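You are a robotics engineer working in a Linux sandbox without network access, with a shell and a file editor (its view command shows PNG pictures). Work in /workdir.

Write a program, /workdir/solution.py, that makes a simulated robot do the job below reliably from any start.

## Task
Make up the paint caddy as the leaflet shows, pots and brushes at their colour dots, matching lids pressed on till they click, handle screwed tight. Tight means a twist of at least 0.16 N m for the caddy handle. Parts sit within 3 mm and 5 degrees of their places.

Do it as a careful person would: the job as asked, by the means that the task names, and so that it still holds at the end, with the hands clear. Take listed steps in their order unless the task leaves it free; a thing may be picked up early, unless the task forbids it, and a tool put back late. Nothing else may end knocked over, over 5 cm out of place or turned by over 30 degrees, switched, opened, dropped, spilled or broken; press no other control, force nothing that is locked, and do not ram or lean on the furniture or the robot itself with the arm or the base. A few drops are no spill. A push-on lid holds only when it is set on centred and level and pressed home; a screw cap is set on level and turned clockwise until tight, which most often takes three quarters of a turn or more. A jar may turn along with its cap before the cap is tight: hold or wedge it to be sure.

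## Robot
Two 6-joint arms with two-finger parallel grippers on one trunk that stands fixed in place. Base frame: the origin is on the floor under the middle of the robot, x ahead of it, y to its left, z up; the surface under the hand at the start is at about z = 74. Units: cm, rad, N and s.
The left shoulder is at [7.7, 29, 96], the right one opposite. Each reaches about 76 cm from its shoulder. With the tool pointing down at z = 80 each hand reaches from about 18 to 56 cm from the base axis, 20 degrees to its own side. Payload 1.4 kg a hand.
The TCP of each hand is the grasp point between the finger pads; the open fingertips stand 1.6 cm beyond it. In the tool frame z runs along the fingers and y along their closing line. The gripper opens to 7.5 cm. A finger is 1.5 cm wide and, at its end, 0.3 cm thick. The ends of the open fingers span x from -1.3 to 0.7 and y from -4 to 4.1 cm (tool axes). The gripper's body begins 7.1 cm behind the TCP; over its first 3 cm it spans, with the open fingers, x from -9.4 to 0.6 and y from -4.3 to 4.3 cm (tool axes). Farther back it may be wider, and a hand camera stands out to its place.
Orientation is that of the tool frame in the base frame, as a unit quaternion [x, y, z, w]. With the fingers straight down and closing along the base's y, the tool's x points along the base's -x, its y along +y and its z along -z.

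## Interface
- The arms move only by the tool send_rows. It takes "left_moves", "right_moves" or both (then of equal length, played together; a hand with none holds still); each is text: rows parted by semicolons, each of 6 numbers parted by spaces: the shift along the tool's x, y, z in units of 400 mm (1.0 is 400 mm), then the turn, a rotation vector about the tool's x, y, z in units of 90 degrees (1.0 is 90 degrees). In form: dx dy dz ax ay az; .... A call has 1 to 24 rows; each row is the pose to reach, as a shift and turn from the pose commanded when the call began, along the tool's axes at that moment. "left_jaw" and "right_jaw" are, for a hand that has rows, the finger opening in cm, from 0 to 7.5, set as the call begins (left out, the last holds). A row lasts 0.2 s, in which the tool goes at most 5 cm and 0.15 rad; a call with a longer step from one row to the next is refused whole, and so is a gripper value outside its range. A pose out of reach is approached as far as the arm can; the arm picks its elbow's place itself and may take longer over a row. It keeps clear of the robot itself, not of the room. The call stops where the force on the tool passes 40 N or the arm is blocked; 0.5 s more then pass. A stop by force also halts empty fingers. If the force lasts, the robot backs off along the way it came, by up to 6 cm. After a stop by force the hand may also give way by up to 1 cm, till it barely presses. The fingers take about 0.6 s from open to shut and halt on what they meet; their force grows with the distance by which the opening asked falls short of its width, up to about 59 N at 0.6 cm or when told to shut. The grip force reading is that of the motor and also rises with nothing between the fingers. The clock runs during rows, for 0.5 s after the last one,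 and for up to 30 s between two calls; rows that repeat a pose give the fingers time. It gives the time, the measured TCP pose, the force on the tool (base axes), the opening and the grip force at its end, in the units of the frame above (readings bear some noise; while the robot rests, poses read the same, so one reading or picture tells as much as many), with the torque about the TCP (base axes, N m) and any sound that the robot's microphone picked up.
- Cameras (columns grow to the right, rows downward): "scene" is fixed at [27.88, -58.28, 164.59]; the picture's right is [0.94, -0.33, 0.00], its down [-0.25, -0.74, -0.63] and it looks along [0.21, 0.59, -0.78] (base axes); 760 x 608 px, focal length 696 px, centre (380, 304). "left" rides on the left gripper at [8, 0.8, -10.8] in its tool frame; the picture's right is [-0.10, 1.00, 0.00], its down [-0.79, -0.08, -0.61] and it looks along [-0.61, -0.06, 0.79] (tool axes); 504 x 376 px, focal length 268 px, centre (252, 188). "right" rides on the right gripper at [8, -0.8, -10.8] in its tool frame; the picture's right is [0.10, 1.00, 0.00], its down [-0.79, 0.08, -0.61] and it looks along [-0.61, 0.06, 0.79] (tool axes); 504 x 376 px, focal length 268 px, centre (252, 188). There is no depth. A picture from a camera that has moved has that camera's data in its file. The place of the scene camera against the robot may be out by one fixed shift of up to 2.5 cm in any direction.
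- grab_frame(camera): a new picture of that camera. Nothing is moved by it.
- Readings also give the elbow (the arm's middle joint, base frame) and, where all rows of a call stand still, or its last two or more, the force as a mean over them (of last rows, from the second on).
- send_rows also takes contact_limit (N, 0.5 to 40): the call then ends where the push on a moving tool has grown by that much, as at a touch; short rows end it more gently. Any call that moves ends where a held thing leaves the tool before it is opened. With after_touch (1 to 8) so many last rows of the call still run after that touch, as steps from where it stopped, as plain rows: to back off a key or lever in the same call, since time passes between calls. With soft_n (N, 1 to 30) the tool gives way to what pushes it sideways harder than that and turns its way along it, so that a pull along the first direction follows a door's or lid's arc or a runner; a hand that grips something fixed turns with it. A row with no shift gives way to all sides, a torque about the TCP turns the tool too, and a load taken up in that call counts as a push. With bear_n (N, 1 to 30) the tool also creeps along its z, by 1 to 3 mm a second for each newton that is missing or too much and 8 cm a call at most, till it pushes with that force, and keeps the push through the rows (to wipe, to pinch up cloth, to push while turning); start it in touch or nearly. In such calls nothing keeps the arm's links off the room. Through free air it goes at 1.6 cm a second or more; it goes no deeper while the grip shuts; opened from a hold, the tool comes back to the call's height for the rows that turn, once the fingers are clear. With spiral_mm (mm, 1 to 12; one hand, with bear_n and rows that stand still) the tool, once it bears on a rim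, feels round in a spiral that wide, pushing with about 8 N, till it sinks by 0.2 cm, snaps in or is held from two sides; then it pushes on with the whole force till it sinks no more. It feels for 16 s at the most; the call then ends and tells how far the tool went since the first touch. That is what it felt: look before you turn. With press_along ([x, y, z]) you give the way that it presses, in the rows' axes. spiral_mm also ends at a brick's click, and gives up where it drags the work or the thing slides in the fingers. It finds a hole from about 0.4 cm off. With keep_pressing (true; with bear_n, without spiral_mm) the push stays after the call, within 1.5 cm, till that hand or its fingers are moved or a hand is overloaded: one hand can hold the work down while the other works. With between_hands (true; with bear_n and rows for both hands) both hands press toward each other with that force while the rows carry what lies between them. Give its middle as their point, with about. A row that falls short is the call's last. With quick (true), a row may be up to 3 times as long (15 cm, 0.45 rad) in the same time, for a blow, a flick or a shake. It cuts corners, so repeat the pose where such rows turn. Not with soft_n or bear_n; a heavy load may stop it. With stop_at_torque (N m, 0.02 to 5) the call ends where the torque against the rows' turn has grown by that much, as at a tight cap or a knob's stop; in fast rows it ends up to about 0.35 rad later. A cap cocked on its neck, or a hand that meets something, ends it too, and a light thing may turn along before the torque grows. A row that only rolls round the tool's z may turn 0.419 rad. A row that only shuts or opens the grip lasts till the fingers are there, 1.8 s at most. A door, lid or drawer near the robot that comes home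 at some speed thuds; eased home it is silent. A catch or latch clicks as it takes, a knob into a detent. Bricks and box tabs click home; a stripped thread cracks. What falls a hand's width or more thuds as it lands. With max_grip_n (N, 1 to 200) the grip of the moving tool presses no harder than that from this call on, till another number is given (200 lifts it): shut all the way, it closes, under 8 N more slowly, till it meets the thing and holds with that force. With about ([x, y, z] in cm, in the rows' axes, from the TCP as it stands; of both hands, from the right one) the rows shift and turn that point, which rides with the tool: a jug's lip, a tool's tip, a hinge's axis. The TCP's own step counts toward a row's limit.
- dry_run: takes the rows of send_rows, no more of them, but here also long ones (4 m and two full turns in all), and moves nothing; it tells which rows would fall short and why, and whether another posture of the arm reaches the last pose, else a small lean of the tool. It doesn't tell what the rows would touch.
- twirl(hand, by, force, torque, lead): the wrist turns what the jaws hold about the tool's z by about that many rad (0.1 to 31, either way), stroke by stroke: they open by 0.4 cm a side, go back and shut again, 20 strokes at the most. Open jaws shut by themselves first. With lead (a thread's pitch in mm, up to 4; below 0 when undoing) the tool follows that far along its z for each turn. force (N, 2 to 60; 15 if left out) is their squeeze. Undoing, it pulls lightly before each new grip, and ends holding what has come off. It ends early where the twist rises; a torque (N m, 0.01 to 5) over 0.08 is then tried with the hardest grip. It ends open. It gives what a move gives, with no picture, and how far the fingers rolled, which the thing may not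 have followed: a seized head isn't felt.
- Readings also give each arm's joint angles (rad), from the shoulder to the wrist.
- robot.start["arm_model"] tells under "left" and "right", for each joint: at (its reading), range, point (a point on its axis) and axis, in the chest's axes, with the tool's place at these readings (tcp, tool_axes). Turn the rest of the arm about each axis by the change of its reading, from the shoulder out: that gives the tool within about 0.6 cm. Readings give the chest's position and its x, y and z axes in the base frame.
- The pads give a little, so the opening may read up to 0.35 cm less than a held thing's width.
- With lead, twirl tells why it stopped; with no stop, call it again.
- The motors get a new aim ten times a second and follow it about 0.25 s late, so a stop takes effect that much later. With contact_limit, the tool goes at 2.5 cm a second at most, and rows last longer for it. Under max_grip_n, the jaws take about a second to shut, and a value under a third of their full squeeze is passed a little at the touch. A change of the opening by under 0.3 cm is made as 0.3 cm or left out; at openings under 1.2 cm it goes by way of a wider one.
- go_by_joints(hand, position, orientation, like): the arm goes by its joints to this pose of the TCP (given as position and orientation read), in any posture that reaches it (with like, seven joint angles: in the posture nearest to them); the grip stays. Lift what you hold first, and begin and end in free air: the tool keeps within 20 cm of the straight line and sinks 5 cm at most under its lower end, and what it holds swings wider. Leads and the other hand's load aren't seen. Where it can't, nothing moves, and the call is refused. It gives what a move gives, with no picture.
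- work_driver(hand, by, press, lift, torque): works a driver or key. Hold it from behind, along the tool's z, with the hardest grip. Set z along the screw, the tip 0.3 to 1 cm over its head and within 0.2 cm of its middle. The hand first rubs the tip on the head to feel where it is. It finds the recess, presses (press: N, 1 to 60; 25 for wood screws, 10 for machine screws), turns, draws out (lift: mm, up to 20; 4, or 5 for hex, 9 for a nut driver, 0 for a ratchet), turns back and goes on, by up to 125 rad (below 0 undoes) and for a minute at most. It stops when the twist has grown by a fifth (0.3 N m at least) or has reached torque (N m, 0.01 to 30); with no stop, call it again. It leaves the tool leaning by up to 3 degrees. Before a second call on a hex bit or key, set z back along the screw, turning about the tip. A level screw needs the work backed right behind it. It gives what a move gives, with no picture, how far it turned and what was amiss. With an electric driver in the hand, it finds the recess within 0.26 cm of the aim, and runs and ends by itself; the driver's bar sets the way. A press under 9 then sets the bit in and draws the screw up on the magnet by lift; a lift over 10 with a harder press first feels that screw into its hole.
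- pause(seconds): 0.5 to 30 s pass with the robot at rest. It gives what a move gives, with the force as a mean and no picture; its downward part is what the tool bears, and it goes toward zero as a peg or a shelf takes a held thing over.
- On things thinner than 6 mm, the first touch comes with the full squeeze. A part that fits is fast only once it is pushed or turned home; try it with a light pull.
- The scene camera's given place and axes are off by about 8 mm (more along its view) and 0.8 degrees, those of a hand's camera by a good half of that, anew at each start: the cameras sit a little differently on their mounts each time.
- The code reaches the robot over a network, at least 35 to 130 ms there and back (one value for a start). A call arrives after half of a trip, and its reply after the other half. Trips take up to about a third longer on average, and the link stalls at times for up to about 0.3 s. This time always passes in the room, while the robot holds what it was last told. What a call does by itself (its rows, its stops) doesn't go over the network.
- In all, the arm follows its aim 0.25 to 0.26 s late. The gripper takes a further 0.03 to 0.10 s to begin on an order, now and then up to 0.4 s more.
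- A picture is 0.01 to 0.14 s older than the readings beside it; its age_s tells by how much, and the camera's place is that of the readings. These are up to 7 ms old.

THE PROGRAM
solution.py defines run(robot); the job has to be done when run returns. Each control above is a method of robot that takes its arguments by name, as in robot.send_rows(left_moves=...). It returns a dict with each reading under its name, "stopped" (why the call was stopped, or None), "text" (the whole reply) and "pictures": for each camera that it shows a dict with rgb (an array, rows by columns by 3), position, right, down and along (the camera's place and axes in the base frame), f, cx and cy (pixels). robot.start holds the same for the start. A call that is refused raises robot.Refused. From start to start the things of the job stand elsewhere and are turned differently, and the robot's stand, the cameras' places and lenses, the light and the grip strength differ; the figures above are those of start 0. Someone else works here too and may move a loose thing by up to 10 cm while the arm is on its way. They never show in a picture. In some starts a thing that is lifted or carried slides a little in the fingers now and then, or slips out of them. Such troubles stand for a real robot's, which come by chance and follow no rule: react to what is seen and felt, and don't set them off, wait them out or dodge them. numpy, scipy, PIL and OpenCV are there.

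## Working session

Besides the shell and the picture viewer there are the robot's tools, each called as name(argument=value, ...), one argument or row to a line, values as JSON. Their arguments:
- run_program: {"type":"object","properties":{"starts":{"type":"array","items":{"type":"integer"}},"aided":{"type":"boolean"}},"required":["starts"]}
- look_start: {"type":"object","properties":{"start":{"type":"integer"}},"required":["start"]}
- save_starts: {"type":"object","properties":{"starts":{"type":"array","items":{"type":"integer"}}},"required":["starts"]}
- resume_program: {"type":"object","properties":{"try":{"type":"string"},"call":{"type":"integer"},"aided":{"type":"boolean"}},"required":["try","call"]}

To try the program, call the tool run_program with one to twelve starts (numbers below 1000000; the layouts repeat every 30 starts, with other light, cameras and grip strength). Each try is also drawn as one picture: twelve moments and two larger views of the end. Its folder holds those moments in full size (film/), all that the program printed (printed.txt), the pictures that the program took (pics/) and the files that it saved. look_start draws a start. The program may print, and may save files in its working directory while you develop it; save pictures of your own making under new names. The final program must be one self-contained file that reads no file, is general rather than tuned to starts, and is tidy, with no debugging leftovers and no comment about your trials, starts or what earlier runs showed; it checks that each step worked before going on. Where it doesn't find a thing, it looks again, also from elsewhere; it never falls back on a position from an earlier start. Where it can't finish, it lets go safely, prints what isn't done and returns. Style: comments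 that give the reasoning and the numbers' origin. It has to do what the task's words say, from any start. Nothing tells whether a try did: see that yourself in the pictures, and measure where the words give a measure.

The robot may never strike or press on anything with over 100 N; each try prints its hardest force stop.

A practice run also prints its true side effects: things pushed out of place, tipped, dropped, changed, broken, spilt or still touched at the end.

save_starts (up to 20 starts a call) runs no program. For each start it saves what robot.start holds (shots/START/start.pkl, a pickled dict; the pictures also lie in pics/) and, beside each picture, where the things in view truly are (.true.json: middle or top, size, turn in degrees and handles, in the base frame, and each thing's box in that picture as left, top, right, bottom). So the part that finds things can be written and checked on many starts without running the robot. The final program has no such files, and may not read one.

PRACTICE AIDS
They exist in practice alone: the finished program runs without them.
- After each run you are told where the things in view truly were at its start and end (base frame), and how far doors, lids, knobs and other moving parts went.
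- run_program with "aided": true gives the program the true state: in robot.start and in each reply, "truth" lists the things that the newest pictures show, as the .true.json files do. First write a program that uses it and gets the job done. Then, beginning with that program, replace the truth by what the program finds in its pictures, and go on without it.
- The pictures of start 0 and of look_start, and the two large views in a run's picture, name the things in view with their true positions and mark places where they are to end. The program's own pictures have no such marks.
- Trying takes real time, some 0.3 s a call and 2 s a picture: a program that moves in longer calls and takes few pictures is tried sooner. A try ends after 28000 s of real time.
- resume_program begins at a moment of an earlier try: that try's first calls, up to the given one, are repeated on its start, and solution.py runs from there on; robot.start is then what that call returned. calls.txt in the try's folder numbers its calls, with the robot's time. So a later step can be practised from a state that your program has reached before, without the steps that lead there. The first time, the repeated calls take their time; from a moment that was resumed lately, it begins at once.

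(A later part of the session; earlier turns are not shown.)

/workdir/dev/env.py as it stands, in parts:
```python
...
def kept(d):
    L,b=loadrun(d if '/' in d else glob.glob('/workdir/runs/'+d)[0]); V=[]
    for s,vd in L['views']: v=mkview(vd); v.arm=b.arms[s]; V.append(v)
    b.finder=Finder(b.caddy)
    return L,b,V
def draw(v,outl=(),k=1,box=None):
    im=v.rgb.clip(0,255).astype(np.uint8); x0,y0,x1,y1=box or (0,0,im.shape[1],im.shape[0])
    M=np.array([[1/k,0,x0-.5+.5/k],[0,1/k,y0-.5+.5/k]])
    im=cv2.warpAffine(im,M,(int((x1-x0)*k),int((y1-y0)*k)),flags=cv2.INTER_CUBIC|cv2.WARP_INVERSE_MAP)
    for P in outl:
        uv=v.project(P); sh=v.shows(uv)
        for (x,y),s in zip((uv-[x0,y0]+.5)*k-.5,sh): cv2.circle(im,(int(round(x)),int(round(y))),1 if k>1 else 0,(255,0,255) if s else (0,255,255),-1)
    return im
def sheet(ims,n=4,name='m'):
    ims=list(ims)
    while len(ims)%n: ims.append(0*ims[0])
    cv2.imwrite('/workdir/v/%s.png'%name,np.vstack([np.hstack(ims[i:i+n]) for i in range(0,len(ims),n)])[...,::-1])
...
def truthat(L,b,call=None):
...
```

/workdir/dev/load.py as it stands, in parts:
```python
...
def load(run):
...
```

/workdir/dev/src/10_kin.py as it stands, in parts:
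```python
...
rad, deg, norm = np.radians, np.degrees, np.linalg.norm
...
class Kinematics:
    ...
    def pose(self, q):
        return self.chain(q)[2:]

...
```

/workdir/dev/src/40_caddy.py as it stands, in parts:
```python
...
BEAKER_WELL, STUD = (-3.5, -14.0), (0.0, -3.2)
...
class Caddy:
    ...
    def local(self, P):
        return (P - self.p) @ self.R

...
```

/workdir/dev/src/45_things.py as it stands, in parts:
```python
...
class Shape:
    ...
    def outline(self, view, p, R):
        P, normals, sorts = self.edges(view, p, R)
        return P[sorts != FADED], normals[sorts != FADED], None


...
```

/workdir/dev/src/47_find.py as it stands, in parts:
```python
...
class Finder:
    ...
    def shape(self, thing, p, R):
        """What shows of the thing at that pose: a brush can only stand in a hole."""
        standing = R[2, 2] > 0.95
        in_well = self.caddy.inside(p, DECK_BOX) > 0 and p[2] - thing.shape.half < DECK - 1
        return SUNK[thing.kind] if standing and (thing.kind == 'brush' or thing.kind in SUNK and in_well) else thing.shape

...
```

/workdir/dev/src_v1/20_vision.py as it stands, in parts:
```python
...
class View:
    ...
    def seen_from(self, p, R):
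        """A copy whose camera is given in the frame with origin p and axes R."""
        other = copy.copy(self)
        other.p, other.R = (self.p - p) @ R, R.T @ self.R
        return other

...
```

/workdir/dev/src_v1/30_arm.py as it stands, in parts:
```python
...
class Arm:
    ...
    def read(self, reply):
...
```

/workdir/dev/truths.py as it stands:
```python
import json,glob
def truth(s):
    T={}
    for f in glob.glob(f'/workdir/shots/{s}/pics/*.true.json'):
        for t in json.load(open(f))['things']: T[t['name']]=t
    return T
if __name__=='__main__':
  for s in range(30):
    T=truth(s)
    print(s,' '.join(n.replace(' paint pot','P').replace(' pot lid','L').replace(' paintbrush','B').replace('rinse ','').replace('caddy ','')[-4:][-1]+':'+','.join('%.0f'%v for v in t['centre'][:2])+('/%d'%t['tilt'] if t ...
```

```bash
cd /workdir/runs; for s in 101 102; do echo == $s; grep -v "found\|dots" 018_start$s/out.txt | cut -c1-210; done
```

```text
== 101
brown handle plan 8.2 left 115 40 (array([30., 18., 75.]), array([ 0.5 , -0.86,  0.06]))
  [v24 c82]  confirm 0.61 [-0.15 -0.24  0.02] [1.25 0.92 0.48]
  at [0.04 0.08 0.67] gap 2.96 45.4
  [v25 c91]  held 87 91 [-0.   -0.04 -0.09] [ 0.   2.4 -0.7]
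  look left 117 244
  [v26 c95]  held 90 90 [-0.01  0.   -0.03] [0.1 0.4 0. ]
  down [-0.01 -0.13  0.52]
brown handle plan 4.1 left 60 300 True
  [v27 c104]  confirm 0.75 [-0.45  0.29  0.58] [ 0.31  0.26 -0.44]
  at [-0.05 -0.09 -0.01] gap 3.0 44.5
  [v28 c111]  held 120 121 [-0.03  0.04 -0.07] [-0.6  1.3  0.4]
  [v29 c114]  held 116 120 [ 0.04  0.   -0.07] [-0.1  1.9 -0.1]
  [v30 c118]  [v31 c121]  watched 2 123 127 [ 0.19 -0.1  -0.13] [-2.16 -3.05  0.15] [array([27., 15., -6.]), array([ 10.,  25., -12.])] mid [ 0.14 -0.3   8.05]
  over [0.05 0.01 0.4 ] [-0.02 -0.27  0.23]
  in [-0.2  -0.04 -0.45] [ 0. -0.  4.]
  in [-0.19  0.09 -0.97] [0. 0. 2.]
  range [ 32.5 -65. ]
  turn 65 [0.1, 0.1, 0.15, 0.1] [-0.15  0.11 -1.29] 3.06
  turn 160 [0.09, 0.1, 0.15, 0.15] [-0.02 -0.16 -1.07] 3.08
  turn 255 [0.12, 0.12, 0.16, 0.07] [-0.07 -0.14 -1.14] 3.08
  turn 350 [0.15, 0.1, 0.12, 0.12] [-0.13 -0.1  -1.07] 3.1
  turn 445 [0.15, 0.12, 0.12, 0.12] [-0.07 -0.11 -1.09] 3.1
  turn 540 [0.13, 0.12, 0.14, 0.12] [ 0.02 -0.05 -1.03] 3.1
  turn 635 [0.12, 0.09, 0.13, 0.14] [ 0.02 -0.04 -1.04] 3.06
  turn 730 [0.14, 0.16, 0.09, 0.07] [-0.09  0.01 -1.07] 3.06
  turn 825 [0.11, 0.15, 0.18, 0.12] [-0.05 -0.02 -1.1 ] 3.06
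  turn 920 [0.09, 0.13, 0.11, 0.08] [-0.07 -0.03 -1.03] 3.06
  turn 1015 [0.13, 0.15, 0.13, 0.11] [-0.12  0.08 -1.13] 3.08
  turn 1110 [0.12, 0.14, 0.13, 0.12] [-0.12  0.15 -1.17] 3.1
  turn 1205 [0.16, 0.12, 0.13, 0.09] [-0.07  0.06 -1.15] 3.1
  turn 1300 [0.1, 0.15, 0.11, 0.13] [-0.05  0.06 -1.09] 3.1
  turn 1395 [0.14, 0.14, 0.14, 0.12] [-0.06  0.04 -1.08] 3.06
  turn 1490 [0.15, 0.27, 0.26, 0.2] [ 0.15 -0.22 -1.14] 3.08
  [v32 c285]  squeeze 12 7.8 [-0.03, -0.13, -0.1]
   m  0.20  0.19  0.27  0.31  0.40  0.37  0.37  0.27  0.31  0.32  0.32  0.25  0.24  0.19  0.23  0.31
   l   1.2   1.2   0.9   1.6   1.8   1.7   1.9   1.7   1.5   2.0   1.6   1.6   1.6   1.3   1.6   1.7
  [v33 c309]  squeeze 18 15.7 [-0.04, -0.13, -0.17]
   m  0.30  0.19  0.29  0.38  0.49  0.37  0.37  0.38  0.41  0.46  0.33  0.30  0.26  0.21  0.31  0.33
   l   1.2   1.3   1.5   1.6   1.8   2.0   1.8   1.9   2.0   1.7   1.9   1.8   1.6   1.5   1.4   1.8
  [v34 c332]  squeeze 25 22.2 [-0.08, -0.12, -0.2]
   m  0.34  0.31  0.32  0.48  0.55  0.57  0.64  0.59  0.59  0.57  0.55  0.47  0.47  0.26  0.36  0.45
   l   1.2   1.5   1.6   1.8   2.3   2.0   2.2   2.1   2.4   2.5   2.2   2.0   2.1   1.5   1.6   2.0
  [v35 c355]  squeeze 35 32.0 [-0.07, -0.14, -0.11]
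   m  0.40  0.39  0.45  0.63  0.58  0.81  0.65  0.51  0.52  0.53  0.48  0.47  0.39  0.34  0.45  0.60
   l   1.6   1.9   2.0   2.1   2.5   2.8   2.8   2.5   2.2   2.2   1.8   2.0   1.6   1.4   1.9   2.1
  [v36 c378]  squeeze 45 41.5 [0.02, -0.16, -0.17]
   m  0.55  0.37  0.48  0.68  0.89  0.94  0.95  0.71  0.70  0.67  0.57  0.56  0.44  0.36  0.44  0.64
   l   1.3   1.3   2.0   2.4   2.9   3.1   3.5   3.0   2.2   2.7   2.1   2.3   2.1   1.4   1.9   2.2
  caddy shift 0.86 [-0.2   0.22 -0.05] 362 362 379
  [v37 c401]  squeeze 60 57.1 [-0.16, -0.1, -0.18]
   m  0.40  0.48  0.44  0.59  0.80  0.96  0.97  1.04  1.02  1.01  1.04  0.90  0.96  0.98  1.10  1.14
   l   1.6   2.0   1.9   2.3   2.9   3.0   3.2   3.5   3.5   4.0   4.1   4.3   4.5   4.6   4.9   5.0
  caddy shift 6.46 [ 1.05  1.23 -0.08] 381 382 394
  [v38 c424]  [v39 c430]  in place? brown handle 81 81 0.44 [ 0.01  0.05 -0.02] [0. 0. 1.]
== brown handle True clock 655
== 102
brown handle plan 8.9 left 85 310 True
  [v24 c78]  confirm 0.82 [ 0.08 -0.06 -0.21] [-0.13  0.93  0.1 ]
  at [-0.08  0.02  0.21] gap 3.04 42.8
  [v25 c87]  held 105 108 [ 0.16 -0.04 -0.3 ] [-0.   2.1 -0.2]
  [v26 c91]  held 101 106 [ 0.11  0.04 -0.27] [0.1 2.  0.2]
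  [v27 c95]  [v28 c98]  watched 2 121 128 [-0.26 -0.14 -0.64] [ 0.22 -3.2   0.08] [array([ 11.,  26., -12.]), array([  9.,  27., -12.])] mid [-0.46  0.    7.03]
    TRUE [-0.4  0.3  6.8] tilt 2 yaw 145.0 [79.8, 90.6]
  over [0.07 0.02 0.51] [ 0.01 -0.43  0.6 ]
  in [0.11 0.04 0.03] [-0.  1.  5.]
  in [ 0.37 -0.12  0.05] [-1.  0.  4.]
  over [ 0.18 -0.04  0.25] [0.14 0.36 0.22]
  in [ 0.5  -0.05  0.04] [-1. -0.  6.]
  in [ 0.71 -0.27  0.02] [ 1. -0.  2.]
  over [-0.26 -0.02  0.57] [ 0.02 -0.13 -0.13]
  in [-0.13 -0.03  0.03] [-3.  0.  5.]
  in [ 0.31 -0.15  0.04] [-2.  0.  4.]
  over [-0.03  0.21  0.37] [ 0.1  -0.    0.72]
  in [0.05 0.2  0.03] [-3. -0.  6.]
  in [0.47 0.16 0.06] [-2.  0.  4.]
  over [-0.   -0.24  0.44] [ 0.06  0.12 -0.39]
  in [ 0.12 -0.37  0.07] [-1.  1.  5.]
  in [ 0.49 -0.28  0.06] [-0.  0.  5.]
the brown handle did not go into its place
  [v29 c138]  held 97 98 [-0.64  0.23 -0.4 ] [-0.4 10.  -0.2]
  [v30 c142]  [v31 c145]  watched 2 135 148 [-0.33  0.02 -0.73] [-0.55 -0.67  0.11] [array([ 17.,  23., -12.]), array([ 2., 25., -8.])] mid [-1.04  0.18  5.38]
    TRUE [-1.   0.2  5.3] tilt 4 yaw 131.0 [78.2, 89.2]
  over [-0.22 -0.03 -0.5 ] [-0.19  2.2   0.21]
  in [-0.6  -0.1  -1.34] [-4.  1.  5.]
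  in [-0.22 -0.07 -1.32] [-1. -1.  6.]
  range [0. 0.]
there is no room to turn the handle
the brown handle cannot be put there as it lies in the fingers
  [v32 c162]  held 95 95 [-0.79  0.05 -0.32] [-0.1  8.6 -0.2]
  down [ 0.11 -0.03  0.43]
brown handle plan 5.8 left 85 0 True
  [v33 c173]  confirm 0.90 [-0.18  0.18  0.21] [0.98 1.67 0.24]
  at [-0.04 -0.02  0.14] gap 2.99 41.4
  [v34 c181]  held 99 105 [ 0.02 -0.05 -0.33] [ 0.4  1.7 -0.5]
  [v35 c185]  held 102 105 [ 0.05  0.01 -0.08] [0.3 0.2 0.1]
  [v36 c189]  [v37 c192]  watched 2 134 143 [-0.18 -0.07 -0.67] [-1.11 -2.51  0.03] [array([ 18.,  22., -12.]), array([ 4., 26., -5.])] mid [-0.28 -0.1   7.2 ]
    TRUE [-0.3  0.   7.1] tilt 2 yaw 130.0 [80.1, 90.9]
  over [-0.02 -0.03  0.27] [-0.03  0.3   0.01]
  in [-0.16 -0.19 -0.7 ] [-0.  0.  4.]
  in [-0.13 -0.06 -0.89] [-2.  1.  3.]
  range [ 32.5 -65. ]
  turn 65 [0.08, 0.08, 0.09, 0.02] [-0.37  0.17 -1.57] 3.06
  turn 160 [0.1, 0.11, 0.1, 0.1] [-0.27  0.16 -1.5 ] 3.08
  turn 255 [0.08, 0.09, 0.11, 0.13] [-0.17  0.09 -1.39] 3.06
  turn 350 [0.11, 0.13, 0.12, 0.08] [-0.23  0.03 -1.36] 3.06
  turn 445 [0.11, 0.11, 0.09, 0.1] [-0.18  0.16 -1.32] 3.06
  turn 540 [0.08, 0.12, 0.1, 0.1] [-0.13  0.13 -1.32] 3.06
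  turn 635 [0.09, 0.12, 0.08, 0.1] [-0.19  0.18 -1.4 ] 3.06
  turn 730 [0.16, 0.11, 0.1, 0.1] [-0.17  0.14 -1.42] 3.06
  turn 825 [0.14, 0.07, 0.13, 0.07] [-0.21  0.26 -1.52] 3.06
  turn 920 [0.1, 0.11, 0.13, 0.11] [-0.23  0.23 -1.51] 3.06
  turn 1015 [0.11, 0.08, 0.07, 0.1] [-0.16  0.1  -1.49] 3.06
  turn 1110 [0.1, 0.12, 0.1, 0.1] [-0.1   0.02 -1.23] 3.06
  turn 1205 [0.12, 0.1, 0.1, 0.11] [-0.18  0.12 -1.34] 3.06
  turn 1300 [0.14, 0.13, 0.12, 0.06] [-0.18  0.06 -1.56] 3.06
  turn 1395 [0.09, 0.09, 0.12, 0.14] [-0.23  0.14 -1.51] 3.06
  turn 1490 [0.08, 0.09, 0.11, 0.09] [-0.15  0.1  -1.43] 3.06
  turn 1585 [0.29, 0.16, 0.16, 0.08] [ 0.34 -0.45 -1.26] 3.01
  [v38 c364]    TRUE [0.  0.1 5.3] tilt 0 yaw 137.0 [78.3, 89.0]
  squeeze 12 12.4 [-0.01, -0.08, -0.06]
   m  0.29  0.32  0.32  0.28  0.29  0.30  0.31  0.26  0.29  0.27  0.19  0.20  0.25  0.33  0.36  0.34
   l   0.4   0.5   0.6   0.7   1.0   0.8   0.9   0.7   1.0   0.9   0.9   1.1   0.9   1.1   1.2   1.3
  [v39 c388]    TRUE [0.  0.1 5.3] tilt 0 yaw 136.0 [78.3, 89.0]
  squeeze 18 14.6 [0.01, 0.06, -0.13]
   m  0.25  0.36  0.37  0.37  0.32  0.41  0.31  0.38  0.34  0.33  0.31  0.18  0.21  0.25  0.31  0.35
   l   0.7   0.8   0.9   0.8   0.6   1.1   0.9   1.1   0.9   1.2   1.1   1.2   1.0   1.1   1.1   1.3
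  [v40 c411]    TRUE [0.  0.1 5.3] tilt 0 yaw 133.0 [78.3, 89.0]
  squeeze 25 26.1 [0.0, -0.04, -0.07]
   m  0.26  0.31  0.38  0.49  0.55  0.43  0.47  0.43  0.42  0.42  0.34  0.33  0.36  0.21  0.32  0.33
   l   0.3   0.7   0.8   1.0   1.2   1.1   1.1   1.3   1.3   1.1   1.0   0.8   1.0   0.5   1.2   1.1
  [v41 c434]    TRUE [0.  0.1 5.3] tilt 0 yaw 130.0 [78.3, 89.0]
  squeeze 35 32.1 [-0.05, -0.06, -0.14]
   m  0.24  0.29  0.35  0.45  0.57  0.52  0.60  0.44  0.48  0.42  0.37  0.37  0.39  0.24  0.35  0.42
   l   0.2   0.4   0.7   1.0   1.4   1.4   1.4   1.0   1.2   1.1   0.9   1.0   1.0   0.9   1.6   1.6
  [v42 c457]    TRUE [0.  0.1 5.3] tilt 0 yaw 130.0 [78.3, 89.0]
  squeeze 45 42.3 [-0.11, -0.07, -0.18]
   m  0.33  0.24  0.44  0.52  0.73  0.80  0.61  0.61  0.51  0.51  0.43  0.23  0.19  0.32  0.41  0.48
   l   0.5   0.5   0.6   1.5   1.7   1.9   1.5   1.6   1.0   0.8   1.1   0.7   1.1   1.0   1.2   1.9
  [v43 c480]    TRUE [0.  0.1 5.3] tilt 0 yaw 130.0 [78.3, 89.0]
  squeeze 60 53.6 [0.09, -0.01, -0.13]
   m  0.21  0.35  0.51  0.55  0.71  0.87  0.79  0.72  0.43  0.37  0.34  0.40  0.31  0.42  0.55  0.49
   l   0.5   0.9   1.0   1.3   1.6   2.3   1.9   1.7   1.5   1.3   0.9   1.1   1.1   0.7   1.3   0.6
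  caddy shift 0.76 [-0.17  0.21 -0.02] 339 339 374
  [v44 c503]    TRUE [-0.2  0.2  5.3] tilt 0 yaw 128.0 [78.3, 89.0]
  caddy shift 0.74 [-0.16  0.19 -0.01] 366 365 394
  [v45 c509]  in place? brown handle 102 103 0.67 [-0.08 -0.02 -0.  ] [0. 0. 1.]
    TRUE [-0.2  0.2  5.3] tilt 0 yaw 129.0 [78.3, 89.0]
== brown handle True clock 807
```

```bash
cd /workdir/runs; for s in 103 104; do echo == $s; grep -v "found" 018_start$s/out.txt | cut -c1-210; done
```

```text
== 103
dots [0 1 2 3 4 5] [17.87 15.82 18.   14.56 13.61 14.47]
dots [0 1 2] [14.52  5.01  4.  ]
grey beaker plan 4.8 right 55 340 True
grey beaker plan 8.1 right 65 80 True
orange brush plan 10.6 right 75 0 (array([30.,  0., 74.]), array([1., 0., 0.]))
  [v24 c80]  confirm 0.95 [-0.05  0.08 -0.  ] [0.22 0.05 0.  ]
  at [-0.02  0.08  0.34] gap 0.79 46.2
  [v25 c88]  held 53 53 [-0.02 -0.01  0.09] [-0.1 -0.9  0.4]
  [v26 c92]  held 53 53 [-0.02  0.01  0.05] [0.  0.2 0. ]
  down [0.28 0.21 0.41]
grey beaker plan 4.8 right 55 340 True
grey beaker plan 8.1 right 65 80 True
purple brush plan 10.5 left 60 320 (array([30., 15., 74.]), array([1., 0., 0.]))
  [v27 c104]  confirm 0.91 [-0.1   0.09 -0.01] [ 0.06 -0.09  0.27]
  at [0.03 0.07 0.4 ] gap 0.79 46.3
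  [v28 c111]  held 56 58 [ 0.16  0.04 -0.26] [ 0.2 -1.7 -0.2]
there is no place to set the purple brush down
there is no place to set the purple brush down
there is no place to set the purple brush down
there is no place to set the purple brush down
there is no place to set the purple brush down
there is no place to set the purple brush down
there is no place to set the purple brush down
there is no place to set the purple brush down
there is no place to set the purple brush down
there is no place to set the purple brush down
== grey beaker False clock 251
Traceback (most recent call last):
  File "solution.py", line 1944, in run
    try: main(b)
         ~~~~^^^
  File "solution.py", line 1951, in main
    elif k<8: b.work(('beaker','brush'))
              ~~~~~~^^^^^^^^^^^^^^^^^^^^
  File "solution.py", line 1904, in work
    self.deliver(thing)
    ~~~~~~~~~~~~^^^^^^^
  File "solution.py", line 1873, in deliver
    self.set_aside(arm, hop.rest)
                        ^^^
UnboundLocalError: cannot access local variable 'hop' where it is not associated with a value
== 104
dots [0 1 2 3 4 5] [17.51 18.61 17.   13.94  9.58 11.21]
dots [0 1 2] [13.2   1.83  1.4 ]
grey beaker plan 3.9 right 45 30 True
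  [v24 c79]  confirm 0.75 [-0.06  0.07 -0.27] [-0.82  0.82  7.75]
  at [-0.01  0.05  0.31] gap 4.92 26.2
  [v25 c87]  held 67 78 [-0.14 -0.    0.15] [ 0.4 -1.  -0.6]
  [v26 c91]  held 68 77 [ 0.02  0.02 -0.1 ] [-0.   1.5  0.1]
  over [ 0.25 -0.01  0.28] [ 0.1 -9.6  0.1]
  in [ 0.05 -0.02 -1.9 ] [-0.5 -0.6  0.1]
  [v27 c105]  in place? grey beaker 89 114 0.71 [-0.27 -0.21  0.17] [0.02 0.   1.  ]
    TRUE [ 0.  -0.1  1.2] tilt 0 yaw -58.0 [76.3, 82.9]
== grey beaker True clock 196
orange brush plan 3.6 right 70 0 True
  [v28 c108]  confirm 0.98 [0.41 0.01 0.29] [-0.08 -0.   -2.17]
  at [0.06 0.08 0.13] gap 0.8 54.1
  [v29 c117]  held 57 57 [ 0.04  0.01 -0.26] [ 0.   2.2 -0. ]
  look right 16 82
  [v30 c120]  held 55 57 [ 0.01 -0.01 -0.03] [-0.1 -0.7  0.2]
  [v31 c125]  [v32 c128]  watched 2 106 106 [0.12 0.21 0.17] [ 1.28 -0.94  0.02] [array([  7., -24.,  -4.]), array([ 21., -18.,  -8.])] mid [ 0.11  0.24 10.11]
    TRUE [0.2 0.2 9.9] tilt 2 yaw -49.0 [79.9, 96.8]
  over [-0.06 -0.07  0.61] [ 0.03  0.44 -0.01]
  in [ 0.23 -0.05  0.06] [-1.  0.  3.]
  in [ 0.12  0.04 -0.75] [ 1. -0.  1.]
  in [ 0.12  0.01 -2.08] [ 1. -0.  4.]
  in [ 0.23  0.08 -2.49] [-2. -1.  6.]
  [v33 c143]  in place? orange brush 58 58 0.78 [-0.    0.02 -0.19] [ 0. -0.  1.]
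    TRUE [-0.   0.   5.6] tilt 0 yaw -49.0 [75.6, 92.4]
== orange brush True clock 257
purple brush plan 4.6 right 60 10 True
  [v34 c147]  confirm 0.96 [0.18 0.06 0.01] [-0.01  0.03  0.29]
  at [ 0.06 -0.04  0.14] gap 0.8 54.0
  [v35 c154]  held 60 61 [-0.03  0.01 -0.23] [-0.1  0.2  0.2]
  [v36 c157]  held 56 58 [-0.14 -0.   -0.46] [ 0.1  3.4 -0.1]
  [v37 c161]  [v38 c164]  watched 2 60 60 [ 0.08  0.29 -0.15] [ 3.7  -0.61  0.06] [array([  7., -23.,  -5.]), array([26., -8., -9.])] mid [0.06 0.37 9.67]
    TRUE [-0.   0.4  9.6] tilt 4 yaw -26.0 [79.6, 96.4]
  over [-0.03  0.03  0.74] [ 0.22 -0.26  0.06]
  in [-0.04  0.09 -0.31] [2. 1. 2.]
  in [ 0.03  0.17 -0.98] [-4. -0.  0.]
  in [ 0.06  0.18 -2.31] [1. 0. 2.]
  in [-0.09  0.06 -2.64] [ 1. -1.  7.]
  [v39 c178]  in place? purple brush 58 58 0.58 [-0.02  0.   -0.17] [ 0. -0.  1.]
    TRUE [-0.   0.   5.6] tilt 0 yaw -26.0 [75.6, 92.4]
== purple brush True clock 315
teal brush plan 4.8 right 60 10 True
  [v40 c183]  confirm 0.98 [ 0.13 -0.07 -0.02] [-0.15  0.01  0.66]
  at [-0.05  0.04 -0.07] gap 0.8 54.0
  [v41 c191]  held 58 58 [-0.12  0.01 -0.28] [-0.1  0.7  0.2]
  [v42 c194]  held 54 56 [-0.13 -0.01 -0.54] [0.1 3.9 0. ]
  [v43 c198]  [v44 c201]  watched 2 72 72 [ 0.1   0.43 -0.25] [ 4.55 -1.01  0.01] [array([ 10., -20.,  -7.]), array([25., -9., -9.])] mid [0.14 0.48 9.75]
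    TRUE [0.1 0.5 9.7] tilt 5 yaw -16.0 [79.7, 96.5]
  over [-0.08  0.18  0.96] [ 0.52 -0.24  0.07]
  in [ 0.05  0.08 -0.11] [ 1. -0.  3.]
  in [-0.11 -0.07 -0.94] [-6. -0.  1.]
  in [ 0.01  0.1  -2.21] [1. 1. 3.]
  in [-0.    0.06 -2.64] [-4. -1.  6.]
  [v45 c216]  in place? teal brush 53 53 0.71 [ 0.   -0.01  0.01] [-0. -0.  1.]
    TRUE [-0.   0.   5.6] tilt 0 yaw -15.0 [75.6, 92.4]
== teal brush True clock 379
```

```bash
cd /workdir/runs; for s in 109; do echo == $s; grep -v "found" 018_start$s/out.txt | cut -c1-170; done
```

```text
== 109
dots [0 1 2 3 4 5] [16.99 15.97 17.   14.81 14.07 15.35]
dots [0 1 2] [16.45  6.08  5.72]
red pot plan 4.0 left 30 30 True
  [v24 c78]  confirm 0.72 [ 0.24 -0.    0.01] [-0.43  0.35  4.9 ]
  at [ 0.08  0.07 -0.18] gap 3.46 29.7
  [v25 c87]  held 71 78 [ 0.03  0.   -0.07] [-0.4  1.1  0.5]
  [v26 c90]  held 77 78 [ 0.01  0.01 -0.  ] [-0.1 -0.2 -0.5]
  over [0.35 0.04 0.58] [-0.5 -9.8 -0.1]
  in [-0.14 -0.03 -1.8 ] [-0.3 -0.   0. ]
  [v27 c101]  in place? red pot 79 98 0.74 [-0.22  0.16  0.16] [ 0.01 -0.02  1.  ]
    TRUE [-0.  0.  0.] tilt 0 yaw -152.0 [76.3, 80.5]
== red pot True clock 191
yellow pot plan 3.4 left 25 350 True
  [v28 c104]  confirm 0.86 [-0.02  0.06  0.2 ] [-0.04  0.48  3.44]
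  at [ 0.03  0.01 -0.24] gap 3.48 31.3
  [v29 c112]  held 75 76 [-0.02 -0.01  0.05] [-0.4  1.3  0.4]
  [v30 c115]  held 75 76 [-0.04 -0.    0.04] [-0.3 -0.1 -0.4]
  over [0.43 0.04 0.66] [  0.4 -10.    0. ]
  in [-0.01 -0.15 -1.53] [-0.3 -0.1 -0. ]
  [v31 c129]  in place? yellow pot 74 96 0.76 [-0.24  0.02  0.1 ] [ 0.05 -0.    1.  ]
    TRUE [-0.1  0.   0. ] tilt 0 yaw -107.0 [76.3, 80.5]
== yellow pot True clock 234
white pot plan 3.4 left 20 10 True
  [v32 c132]  confirm 0.51 [-0.14  0.08  0.13] [ -0.12  -0.64 -10.8 ]
white pot plan 3.4 left 20 20 True
  [v33 c135]  confirm 0.48 [ 0.03 -0.02  0.  ] [-0.13 -0.63 -8.09]
  at [ 0.09 -0.01  0.31] gap 3.48 31.0
  [v34 c143]  held 71 80 [ 0.01  0.   -0.4 ] [ 0.6 -7.6 -0.5]
the white pot cannot be put there as it lies in the fingers
the white pot cannot be put there as it lies in the fingers
the white pot cannot be put there as it lies in the fingers
  [v35 c152]  held 74 80 [-0.06 -0.01  0.15] [-0.3  0.4  0. ]
  down [-0.04  0.11  0.25]
white pot plan 3.5 left 20 350 True
  [v36 c161]  confirm 0.56 [-0.12  0.05 -0.24] [ 0.14 -0.74  1.09]
  at [-0.02  0.04  0.3 ] gap 3.48 30.5
  [v37 c169]  held 72 78 [-0.1   0.01 -0.34] [ 0.4 -8.3 -0.2]
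the white pot cannot be put there as it lies in the fingers
the white pot cannot be put there as it lies in the fingers
the white pot cannot be put there as it lies in the fingers
  [v38 c178]  held 73 78 [ 0. -0. -0.] [-0.1  0.  -0.1]
  down [-0.02  0.15  0.27]
white pot plan 3.4 left 20 10 True
  [v39 c187]  confirm 0.68 [ 0.06 -0.02  0.1 ] [-0.17  0.51 -3.65]
  at [-0.01 -0.01  0.11] gap 3.48 30.5
  [v40 c196]  held 79 81 [ 0.01 -0.01  0.06] [-0.4  1.7 -0.2]
  [v41 c199]  held 76 80 [ 0.02  0.   -0.04] [ 0.1 -0.2 -0.1]
  over [0.32 0.   0.28] [-0.5 -9.8 -0.1]
  in [-0.09 -0.06 -1.91] [-0.3  0.3 -0.2]
  [v42 c211]  in place? white pot 69 96 0.56 [-0.2   0.14  0.15] [0.06 0.   1.  ]
    TRUE [-0.   0.1  0. ] tilt 0 yaw -77.0 [76.3, 80.5]
== white pot True clock 354
black pot plan 3.8 left 20 20 True
  [v43 c214]  confirm 0.68 [0.09 0.01 0.06] [-0.    0.63  5.56]
  at [-0.03 -0.02  0.41] gap 3.48 31.1
  [v44 c222]  held 66 83 [ 0.06  0.   -0.1 ] [-0.3  1.3 -0.8]
  [v45 c225]  held 72 82 [ 0.21  0.01 -0.23] [  1.1 -11.   -0.9]
  over [0.39 0.06 0.41] [ -0.  -10.    0.1]
  in [-0.04 -0.03 -1.69] [-0.4  0.1 -0. ]
  [v46 c237]  in place? black pot 82 96 0.47 [-0.19  0.09  0.13] [ 0.09 -0.02  1.  ]
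    TRUE [-0.  0.  0.] tilt 0 yaw -147.0 [76.3, 80.5]
== black pot True clock 396
green pot plan 3.6 left 20 20 True
  [v47 c240]  confirm 0.62 [ 0.21  0.01 -0.01] [-0.01  0.25 -1.1 ]
  at [ 0.   -0.03 -0.11] gap 3.5 30.5
  [v48 c248]  held 70 78 [-0.06  0.   -0.12] [ 0.3  1.8 -0.1]
  [v49 c251]  held 76 77 [ 0.02 -0.   -0.03] [-0.1  0.1  0.1]
  over [0.41 0.04 0.39] [ -0.1 -10.1   0.1]
  in [ 0.01 -0.01 -1.54] [-0.1 -0.3  0.2]
  [v50 c265]  in place? green pot 70 95 0.43 [-0.2   0.06  0.07] [ 0.05 -0.02  1.  ]
    TRUE [-0.1  0.   0. ] tilt 0 yaw 95.0 [76.3, 80.5]
== green pot True clock 440
blue pot plan 3.2 left 20 0 True
  [v51 c268]  confirm 0.68 [ 0.07 -0.02 -0.04] [0.44 0.38 3.62]
  at [-0.11  0.05  0.32] gap 3.48 30.8
  [v52 c276]  held 78 82 [-0.03 -0.01 -0.08] [-0.3  1.7  0.4]
  [v53 c279]  held 80 82 [ 0.02  0.   -0.05] [ 0.1 -0.5  0.2]
  over [ 0.35 -0.01  0.61] [ -0.  -10.   -0.1]
  in [-0.05 -0.   -2.01] [ 0.4 -0.3 -0.1]
  [v54 c292]  in place? blue pot 81 94 0.60 [-0.18 -0.04  0.  ] [ 0.06 -0.01  1.  ]
    TRUE [-0.1  0.   0. ] tilt 0 yaw 59.0 [76.3, 80.5]
== blue pot True clock 479
white lid plan 4.2 left 20 300 True
  [v55 c295]  confirm 0.80 [ 0.05 -0.04 -0.09] [ 0.17  0.07 -2.52]
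  at [ 0.02 -0.08  0.09] gap 3.78 30.3
  [v56 c304]  held 63 72 [-0.03 -0.02 -0.12] [0.8 1.3 0.1]
  [v57 c307]  held 68 71 [ 0.08  0.01 -0.13] [-1.   0.7  0.4]
  over [-0.   -0.04  0.83] [ 0.6  0.3 -0.1] [-1.  0.  2.]
  on [ 0.05 -0.03  0.13] [ 0.5 -0.1 -0. ] [-3.  1.  5.]
  pressed 13 [ 0.02 -0.09 -0.  ] [ 0.6 -0.1 -0.1] [-5.  2.  4.] True
  [v58 c318]  in place? white lid 76 89 0.69 [ 0.07 -0.   -0.05] [ 0.01 -0.01  1.  ]
    TRUE [-0.   0.1  2.1] tilt 0 yaw 9.0 [79.9, 81.0]
== white lid True clock 522
yellow lid plan 4.9 left 45 340 True
  [v59 c321]  confirm 0.93 [ 0.13 -0.1  -0.08] [ 0.06 -0.28  4.64]
  at [-0.1  -0.22 -0.09] gap 3.74 30.4
  [v60 c329]  held 60 62 [-0.02 -0.02 -0.08] [-0.2 -0.   0.1]
  [v61 c332]  held 62 64 [ 0.01  0.   -0.01] [ 0.  -0.  -0.1]
  over [-0.   -0.03  1.16] [-0.  -0.1  0.2] [-0.  0.  2.]
  on [-0.07 -0.08  0.12] [-0.   0.1  0. ] [ 1. -1.  4.]
  pressed 13 [-0.04 -0.03 -0.  ] [-0.1  0.   0.1] [0. 0. 6.] True
  [v62 c342]  in place? yellow lid 64 86 0.59 [-0.01  0.02  0.03] [-0.01 -0.02  1.  ]
    TRUE [-0.1  0.   2.1] tilt 0 yaw -84.0 [79.9, 81.0]
== yellow lid True clock 559
red lid plan 4.6 left 40 300 True
  [v63 c345]  confirm 0.94 [ 0.02 -0.11 -0.08] [ 0.28 -0.01  5.86]
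  at [ 0.21  0.13 -0.04] gap 3.84 30.8
  [v64 c353]  held 65 65 [-0.02  0.01 -0.17] [-0.6  0.4  0.3]
  [v65 c356]  held 63 65 [ 0.03 -0.02 -0.03] [ 0.2  0.5 -0.7]
  over [-0.04 -0.02  0.79] [0.2 0.5 0.1] [-2.  0.  2.]
  on [-0.13 -0.07  0.12] [0.1 0.3 0. ] [1. 0. 6.]
  pressed 13 [-0.15 -0.06  0.01] [0.1 0.3 0.1] [-0.  0.  6.] True
  [v66 c368]  in place? red lid 70 86 0.61 [ 0.04 -0.04 -0.03] [-0.   -0.01  1.  ]
    TRUE [-0.1  0.   2.1] tilt 0 yaw -155.0 [79.9, 81.0]
== red lid True clock 601
blue lid plan 5.5 right 50 0 True
  [v67 c372]  review black lid 0.14
  confirm 0.84 [0.64 0.1  0.39] [ -0.09  -0.5  -10.  ]
search black lid
blue lid plan 5.3 right 50 10 True
  [v70 c381]  confirm 0.90 [-0.07 -0.07 -0.05] [ 0.05 -0.21  6.1 ]
  at [ 0.1  -0.05  0.11] gap 3.8 30.5
  [v71 c390]  held 66 68 [ 0.05  0.05 -0.26] [-0.4  0.3  0.8]
  [v72 c394]  held 68 68 [-0.02 -0.01  0.04] [ 0.3  0.1 -0.2]
  over [-0.01 -0.04  1.32] [-0.5  0.1 -0.6] [-0.  1.  2.]
  on [-0.2  -0.02 -0.12] [-0.1  0.6 -0.2] [1. 1. 4.]
  pressed 13 [-0.16 -0.04 -0.24] [-0.1  0.5 -0.2] [-1. -2.  5.] True
  [v73 c407]  in place? blue lid 79 90 0.49 [-0.07 -0.09 -0.15] [0.01 0.02 1.  ]
    TRUE [-0.1 -0.1  2.1] tilt 0 yaw 99.0 [79.9, 81.0]
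== blue lid True clock 674
green lid plan 3.9 left 15 300 True
  [v74 c412]  confirm 0.93 [ 0.07 -0.07 -0.07] [0.16 0.07 1.05]
  at [-0.17  0.37  0.02] gap 3.84 30.3
  [v75 c422]  held 63 67 [-0.19 -0.01  0.01] [-0.2 -1.4  0.1]
  [v76 c425]  held 62 67 [-0.02 -0.    0.02] [ 0.1 -0.6 -0.2]
  over [-0.09 -0.02  0.95] [ 0.2  0.1 -0. ] [-3.  1.  1.]
  on [ 0.09 -0.02 -0.07] [ 0.2 -0.1  0. ] [-2.  1.  4.]
  pressed 13 [ 0.15 -0.17 -0.19] [ 0.2 -0.3 -0.1] [-2.  0.  6.] True
  [v77 c439]  in place? green lid 73 86 0.56 [ 0.04  0.02 -0.17] [ 0.01 -0.01  1.  ]
    TRUE [-0.1  0.1  2.1] tilt 0 yaw -36.0 [79.9, 81.0]
== green lid True clock 732
black lid plan 4.0 right 30 20 True
  [v78 c443]  confirm 0.90 [ 0.26  0.12 -0.13] [0.07 0.02 2.4 ]
  at [ 0.03 -0.19 -0.04] gap 3.86 30.5
  [v79 c451]  held 72 75 [ 0.01  0.03 -0.17] [-0.4  0.9 -0.1]
  [v80 c454]  held 70 75 [-0.01  0.    0.02] [ 0.  -0.1 -0.2]
  over [-0.   -0.02  1.19] [ 0.1 -0.1  0.1] [2. 2. 2.]
  on [-0.16  0.09  0.47] [0.1 0.  0.2] [-2. -2.  7.]
  pressed 13 [-0.15  0.1   0.09] [0.2 0.2 0.2] [-2. -2. 10.] False
  pressed 19 [-0.08 -0.01  0.09] [0.3 0.1 0.1] [-5. -5.  6.] False
the black lid did not click
  [v81 c468]  held 70 78 [-0.1   0.01  0.03] [ -0.3 -10.9   0.4]
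the way is out of reach
the black lid cannot be put there as it lies in the fingers
  [v82 c475]  held 69 76 [-0.01  0.01  0.  ] [0.1 0.2 0.4]
  down [ 0.03 -0.18  0.06]
black lid plan 3.7 left 25 310 True
  [v83 c486]  confirm 0.85 [-0.01 -0.53 -0.07] [ 0.23 -0.02  3.56]
  at [ 0.03 -0.08  0.03] gap 3.8 30.2
  [v84 c494]  held 62 72 [ 0.06 -0.01 -0.22] [-0.2  1.2 -0.3]
  [v85 c497]  held 64 69 [-0.02  0.01  0.04] [ 0.7  3.8 -0.4]
  over [ 0.02 -0.    1.07] [-0.   0.2 -0.1] [-2.  1. -0.]
  on [-0.08 -0.01  0.51] [-0.2 -0.1 -0.1] [-2. -0.  6.]
  pressed 13 [-0.06  0.11 -0.02] [-0.2 -0.  -0. ] [-1. -0.  6.] True
  [v86 c511]  in place? black lid 75 89 0.58 [ 0.03  0.03 -0.08] [ 0.   -0.01  1.  ]
    TRUE [-0.1  0.1  2.1] tilt 0 yaw 12.0 [79.9, 81.0]
== black lid True clock 854
```

```bash
cd /workdir/dev; cat > t38.py <<'EOF'
from env import *
L,b,V=kept('018_start102')
a=b.arms['left']
for i in range(128,150):
    l=L['log'][i]; r=l['r']
    if 'left_position' in r:
        a.read(r); p,R=a.pose(a.q)
        print(i,l['call'],[k for k in l['kw']],b.caddy.local(p)-np.r_[STUD,0],R[:,2],r['left_force'],r['left_finger_gap'],r['stopped'])
sheet([draw(V[i]) for i in (26,27,28,29,30,31)],3)
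EOF
python t38.py
```

```text
128 send_rows ['left_moves'] [-0.41  0.02 11.71] [ 0.98 -0.18 -0.07] [-1.4, 1.3, 5.1] 3.01 None
129 send_rows ['left_moves'] [-0.29  0.06 11.65] [ 0.98 -0.18 -0.05] [-0.3, 0.0, 4.9] 2.99 None
130 send_rows ['left_moves'] [-0.23  0.07 11.78] [ 0.98 -0.18 -0.04] [-0.3, 0.9, -1.4] 2.99 None
131 pause ['seconds'] [-0.22  0.07 11.8 ] [ 0.98 -0.18 -0.04] [0.1, -0.4, -0.8] 2.99 None
132 send_rows ['left_moves'] [-0.22  0.07 11.8 ] [ 0.98 -0.18 -0.04] [-0.1, 0.3, -1.0] 2.99 None
133 send_rows ['left_moves'] [-0.2   0.1  14.72] [ 0.98 -0.18 -0.05] [-0.6, 0.3, -4.5] 2.99 None
134 pause ['seconds'] [-0.19  0.09 14.75] [ 0.98 -0.18 -0.05] [0.3, 0.2, -5.4] 2.99 None
135 send_rows ['left_moves'] [-0.36  0.42 14.11] [ 0.94 -0.35 -0.07] [4.3, -1.8, -3.6] 2.99 None
136 pause ['seconds'] [-0.37  0.43 14.11] [ 0.94 -0.35 -0.07] [3.2, -2.2, -4.1] 2.99 None
138 send_rows ['left_moves'] [-1.29  0.25 10.42] [ 0.93 -0.35  0.03] [0.1, 1.5, 4.4] 2.99 None
139 send_rows ['right_jaw', 'right_moves'] [-1.32  0.24 10.42] [ 0.93 -0.36  0.03] [0.3, 0.3, 3.1] 2.99 None
140 pause ['seconds'] [-1.32  0.24 10.41] [ 0.93 -0.36  0.03] [0.5, 0.6, 4.4] 2.99 None
142 send_rows ['right_jaw', 'right_moves'] [-1.34  0.2  10.42] [ 0.93 -0.36  0.03] [1.1, 1.4, 3.9] 2.99 None
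143 pause ['seconds'] [-1.35  0.2  10.42] [ 0.93 -0.36  0.03] [1.0, 0.3, 4.2] 2.99 None
145 send_rows ['left_moves'] [-0.85  0.35 10.9 ] [ 0.93 -0.35  0.04] [-3.3, 1.2, -4.9] 2.99 None
146 send_rows ['left_moves'] [-0.42  0.34 11.19] [ 0.94 -0.35  0.05] [-4.2, 0.9, -3.3] 2.99 None
147 send_rows ['left_moves'] [-0.4   0.35 11.22] [ 0.94 -0.35  0.05] [-3.2, 0.8, -3.6] 2.99 None
148 send_rows ['left_moves'] [-0.25  0.33 11.39] [ 0.94 -0.35  0.06] [-4.0, 1.4, -2.8] 2.99 None
149 send_rows ['left_moves'] [-0.24  0.34 11.44] [ 0.94 -0.35  0.06] [-2.5, 0.5, -2.7] 2.99 None
```

View /workdir/v/m.png

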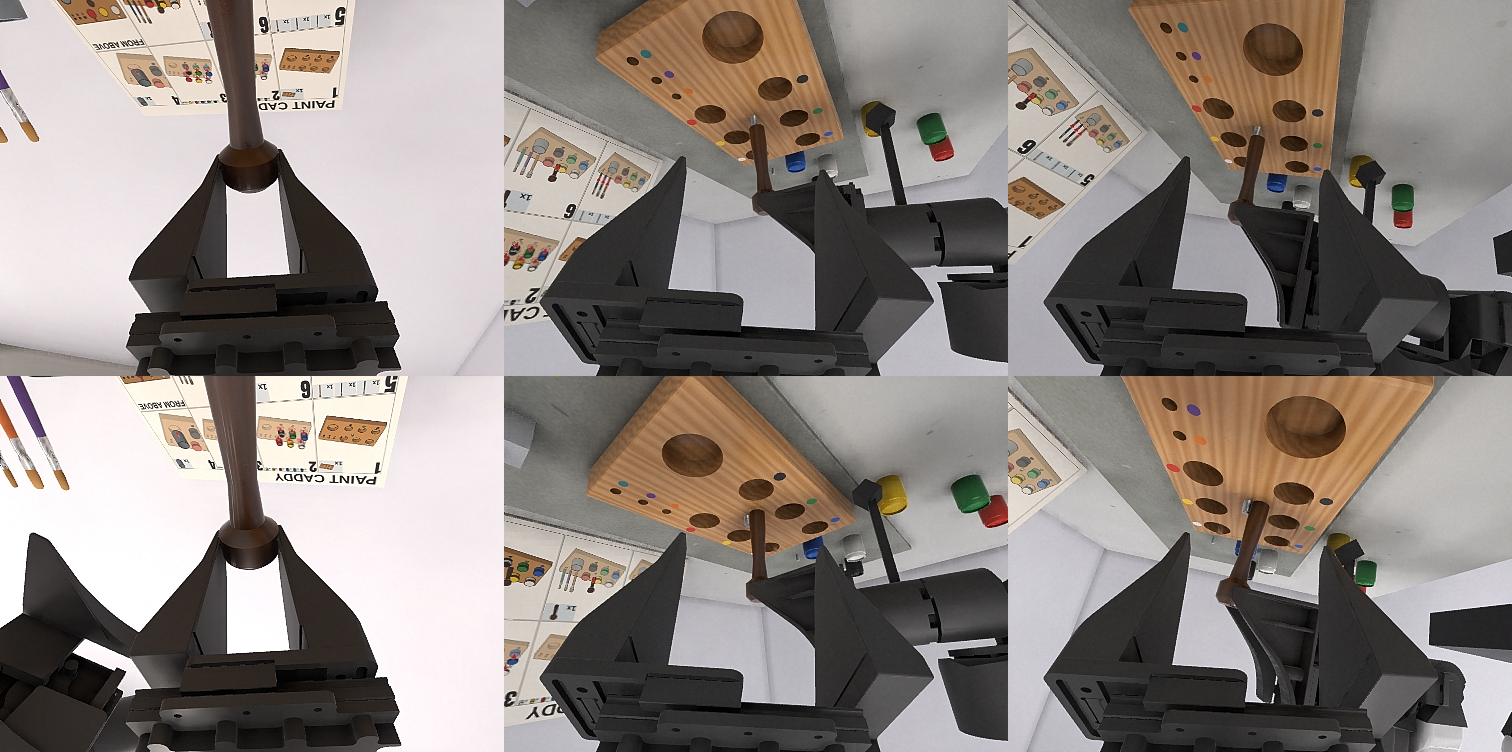

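```bash
cd /workdir/dev; cat > t38.py <<'EOF'
from env import *
L,b,V=kept('018_start102')
a=b.arms['left']
for i in (26,27,28,29,30,31): print(i,V[i].load if i in(26,29) else '')
for i in (91,92,99,135,138):
    l=L['log'][i]
    if 'left_moves' in l['kw']:
        rows=np.array([[float(x) for x in r.split()] for r in l['kw']['left_moves'].split(';')]); print(i); print(rows[:,:3]*40,rows[-1,3:]*90)
        a.read(L['log'][i-2]['r'] if 'left_position' in L['log'][i-2]['r'] else L['log'][i-1]['r']); q0=a.q; a.read(l['r']); print(deg(q0),deg(a.q-q0))
print(deg(L['arms']['left']['trail']))
EOF
python t38.py; grep -n "at \[" /workdir/runs/018*/out.txt | awk '{print $5,$6,$7,$8}' | tr '\n' ';'
```

```text
26 ('handle', 'brown', (array([ 4.3 , -0.04,  1.32]), array([[-0.05,  0.  , -1.  ],
       [ 0.  ,  1.  ,  0.  ],
       [ 1.  , -0.  , -0.05]])))
27 
28 
29 ('handle', 'brown', (array([ 5.06, -0.18,  0.83]), array([[-0.07, -0.01, -1.  ],
       [ 0.  ,  1.  , -0.01],
       [ 1.  , -0.  , -0.07]])))
30 
31 
91
[[ 1.25  0.29 -0.81]
 [ 1.97  0.33 -0.82]
 [ 2.12  0.32 -0.78]
 [ 2.17  0.32 -0.77]
 [ 2.19  0.32 -0.76]
 [ 2.19  0.32 -0.76]] [ 0.1  -0.09  1.86]
[-20.45  28.41 136.69 -69.1  -10.8    0.41] [-0.03  3.86  0.59 -6.09  0.    0.29]
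99
[[-0.18  0.31 -0.  ]
 [-0.52  0.44  0.05]
 [-0.6   0.47  0.06]
 [-0.63  0.49  0.06]
 [-0.64  0.49  0.06]
 [-0.64  0.49  0.06]] [-1.97 -2.55 -0.15]
[-19.71  31.1  135.22 -69.8   -9.8   -0.52] [-0.    0.   -0.02 -0.22 -0.58 -0.06]
135
[[ 1.43  0.27 -0.63]
 [ 1.52  0.39 -0.76]
 [ 1.68  0.46 -0.83]
 [ 1.77  0.49 -0.9 ]
 [ 1.81  0.51 -0.95]
 [ 1.83  0.52 -0.97]
 [ 1.83  0.52 -0.98]
 [ 1.83  0.52 -0.98]] [10.45  3.19  1.61]
[-19.86  26.77 134.33 -66.3   -9.99  -0.51] [ 5.05 -0.13  0.51  0.95 14.97  0.91]
138
[[ 1.48 -0.56  0.37]
 [ 2.19 -0.7   0.28]
 [ 2.85 -0.84  0.05]
 [ 3.35 -0.92  0.  ]
 [ 4.62 -1.   -0.16]
 [ 5.34 -1.04 -0.25]
 [ 5.51 -1.04 -0.27]
 [ 5.52 -1.04 -0.27]] [ 0.61 -4.57 -1.96]
[-14.8   26.62 134.86 -65.37   4.98   0.4 ] [ -0.39  12.6    3.34 -21.02   0.11  -0.57]
[[ 0.45  1.4   0.84  1.26  0.86  0.89]
 [-0.45 -2.05 -1.07 -1.69 -1.21 -0.83]]
0.67] gap 2.96 45.4;-0.01] gap 3.0 44.5;0.21] gap 3.04 42.8;0.14] gap 2.99 41.4;0.34] gap 0.79 46.2;0.4 ] gap 0.79;0.31] gap 4.92 26.2;0.13] gap 0.8 54.1;-0.04 0.14] gap 0.8;-0.07] gap 0.8 54.0;0.43] gap 4.91 23.1;0.06] gap 0.81 46.6;0.03] gap 0.81 45.3;-0. 0.26] gap 0.81;0.07] gap 3.49 32.3;0.01] gap 3.46 31.6;0.39] gap 3.46 32.6;-0.05] gap 3.49 32.5;0.03] gap 3.46 32.4;0.24] gap 3.49 32.3;-0.07] gap 3.78 26.4;-0. ] gap 3.74;-0.03 -0.08] gap 3.74;0.09] gap 3.85 27.0;0.02] gap 3.78 25.8;-0.16 -0.03] gap 3.85;0.07 -0.18] gap 3.46;0.01 -0.24] gap 3.48;-0.01 0.31] gap 3.48;0.3 ] gap 3.48;0.11] gap 3.48 30.5;0.41] gap 3.48 31.1;-0.03 -0.11] gap 3.5;0.32] gap 3.48 30.8;-0.08 0.09] gap 3.78;-0.09] gap 3.74 30.4;0.13 -0.04] gap 3.84;-0.05 0.11] gap 3.8;0.02] gap 3.84 30.3;-0.19 -0.04] gap 3.86;-0.08 0.03] gap 3.8;
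```

```bash
cd /workdir/dev; cat > t39.py <<'EOF'
from env import *
L,b,V=kept('018_start109')
ims=[]
for i in (34,37,40,44,45,81,84,85):
    v=V[i]; k=v.load[:2]; t=truthat(L,b,v.call)[k]; th=b.things[k]
    p,R=v.tool; hp,hR=v.load[2]
    print(i,k,'tilt',t['tilt'],'mine',deg(np.arccos((R@hR)[2,2])).round(1),R.T@(t['p']-p),hp)
    w=v.seen_from(p,R)
    ims.append(draw(w,[th.shape.outline(w,hp,hR)[0]],3,(170,60,340,230)))
sheet(ims,4)
EOF
python t39.py
```

```text
34 ('pot', 'white') tilt 1 mine 1.5 [0.33 0.04 1.61] [ 0.51 -0.    1.7 ]
37 ('pot', 'white') tilt 1 mine 0.2 [ 0.17 -0.05  1.64] [ 0.45 -0.    1.75]
40 ('pot', 'white') tilt 1 mine 1.1 [ 0.33 -0.04  1.64] [ 0.36 -0.    1.57]
44 ('pot', 'black') tilt 1 mine 0.8 [ 0.47 -0.01  1.8 ] [0.37 0.   1.88]
45 ('pot', 'black') tilt 10 mine 9.0 [0.5  0.01 1.74] [0.44 0.   1.78]
81 ('lid', 'black') tilt 10 mine 0.3 [0.38 0.14 1.05] [0.38 0.04 1.3 ]
84 ('lid', 'black') tilt 0 mine 0.2 [ 0.64 -0.02  1.25] [ 0.48 -0.    1.43]
85 ('lid', 'black') tilt 3 mine 0.1 [ 0.52 -0.02  1.19] [ 0.54 -0.01  1.21]
```

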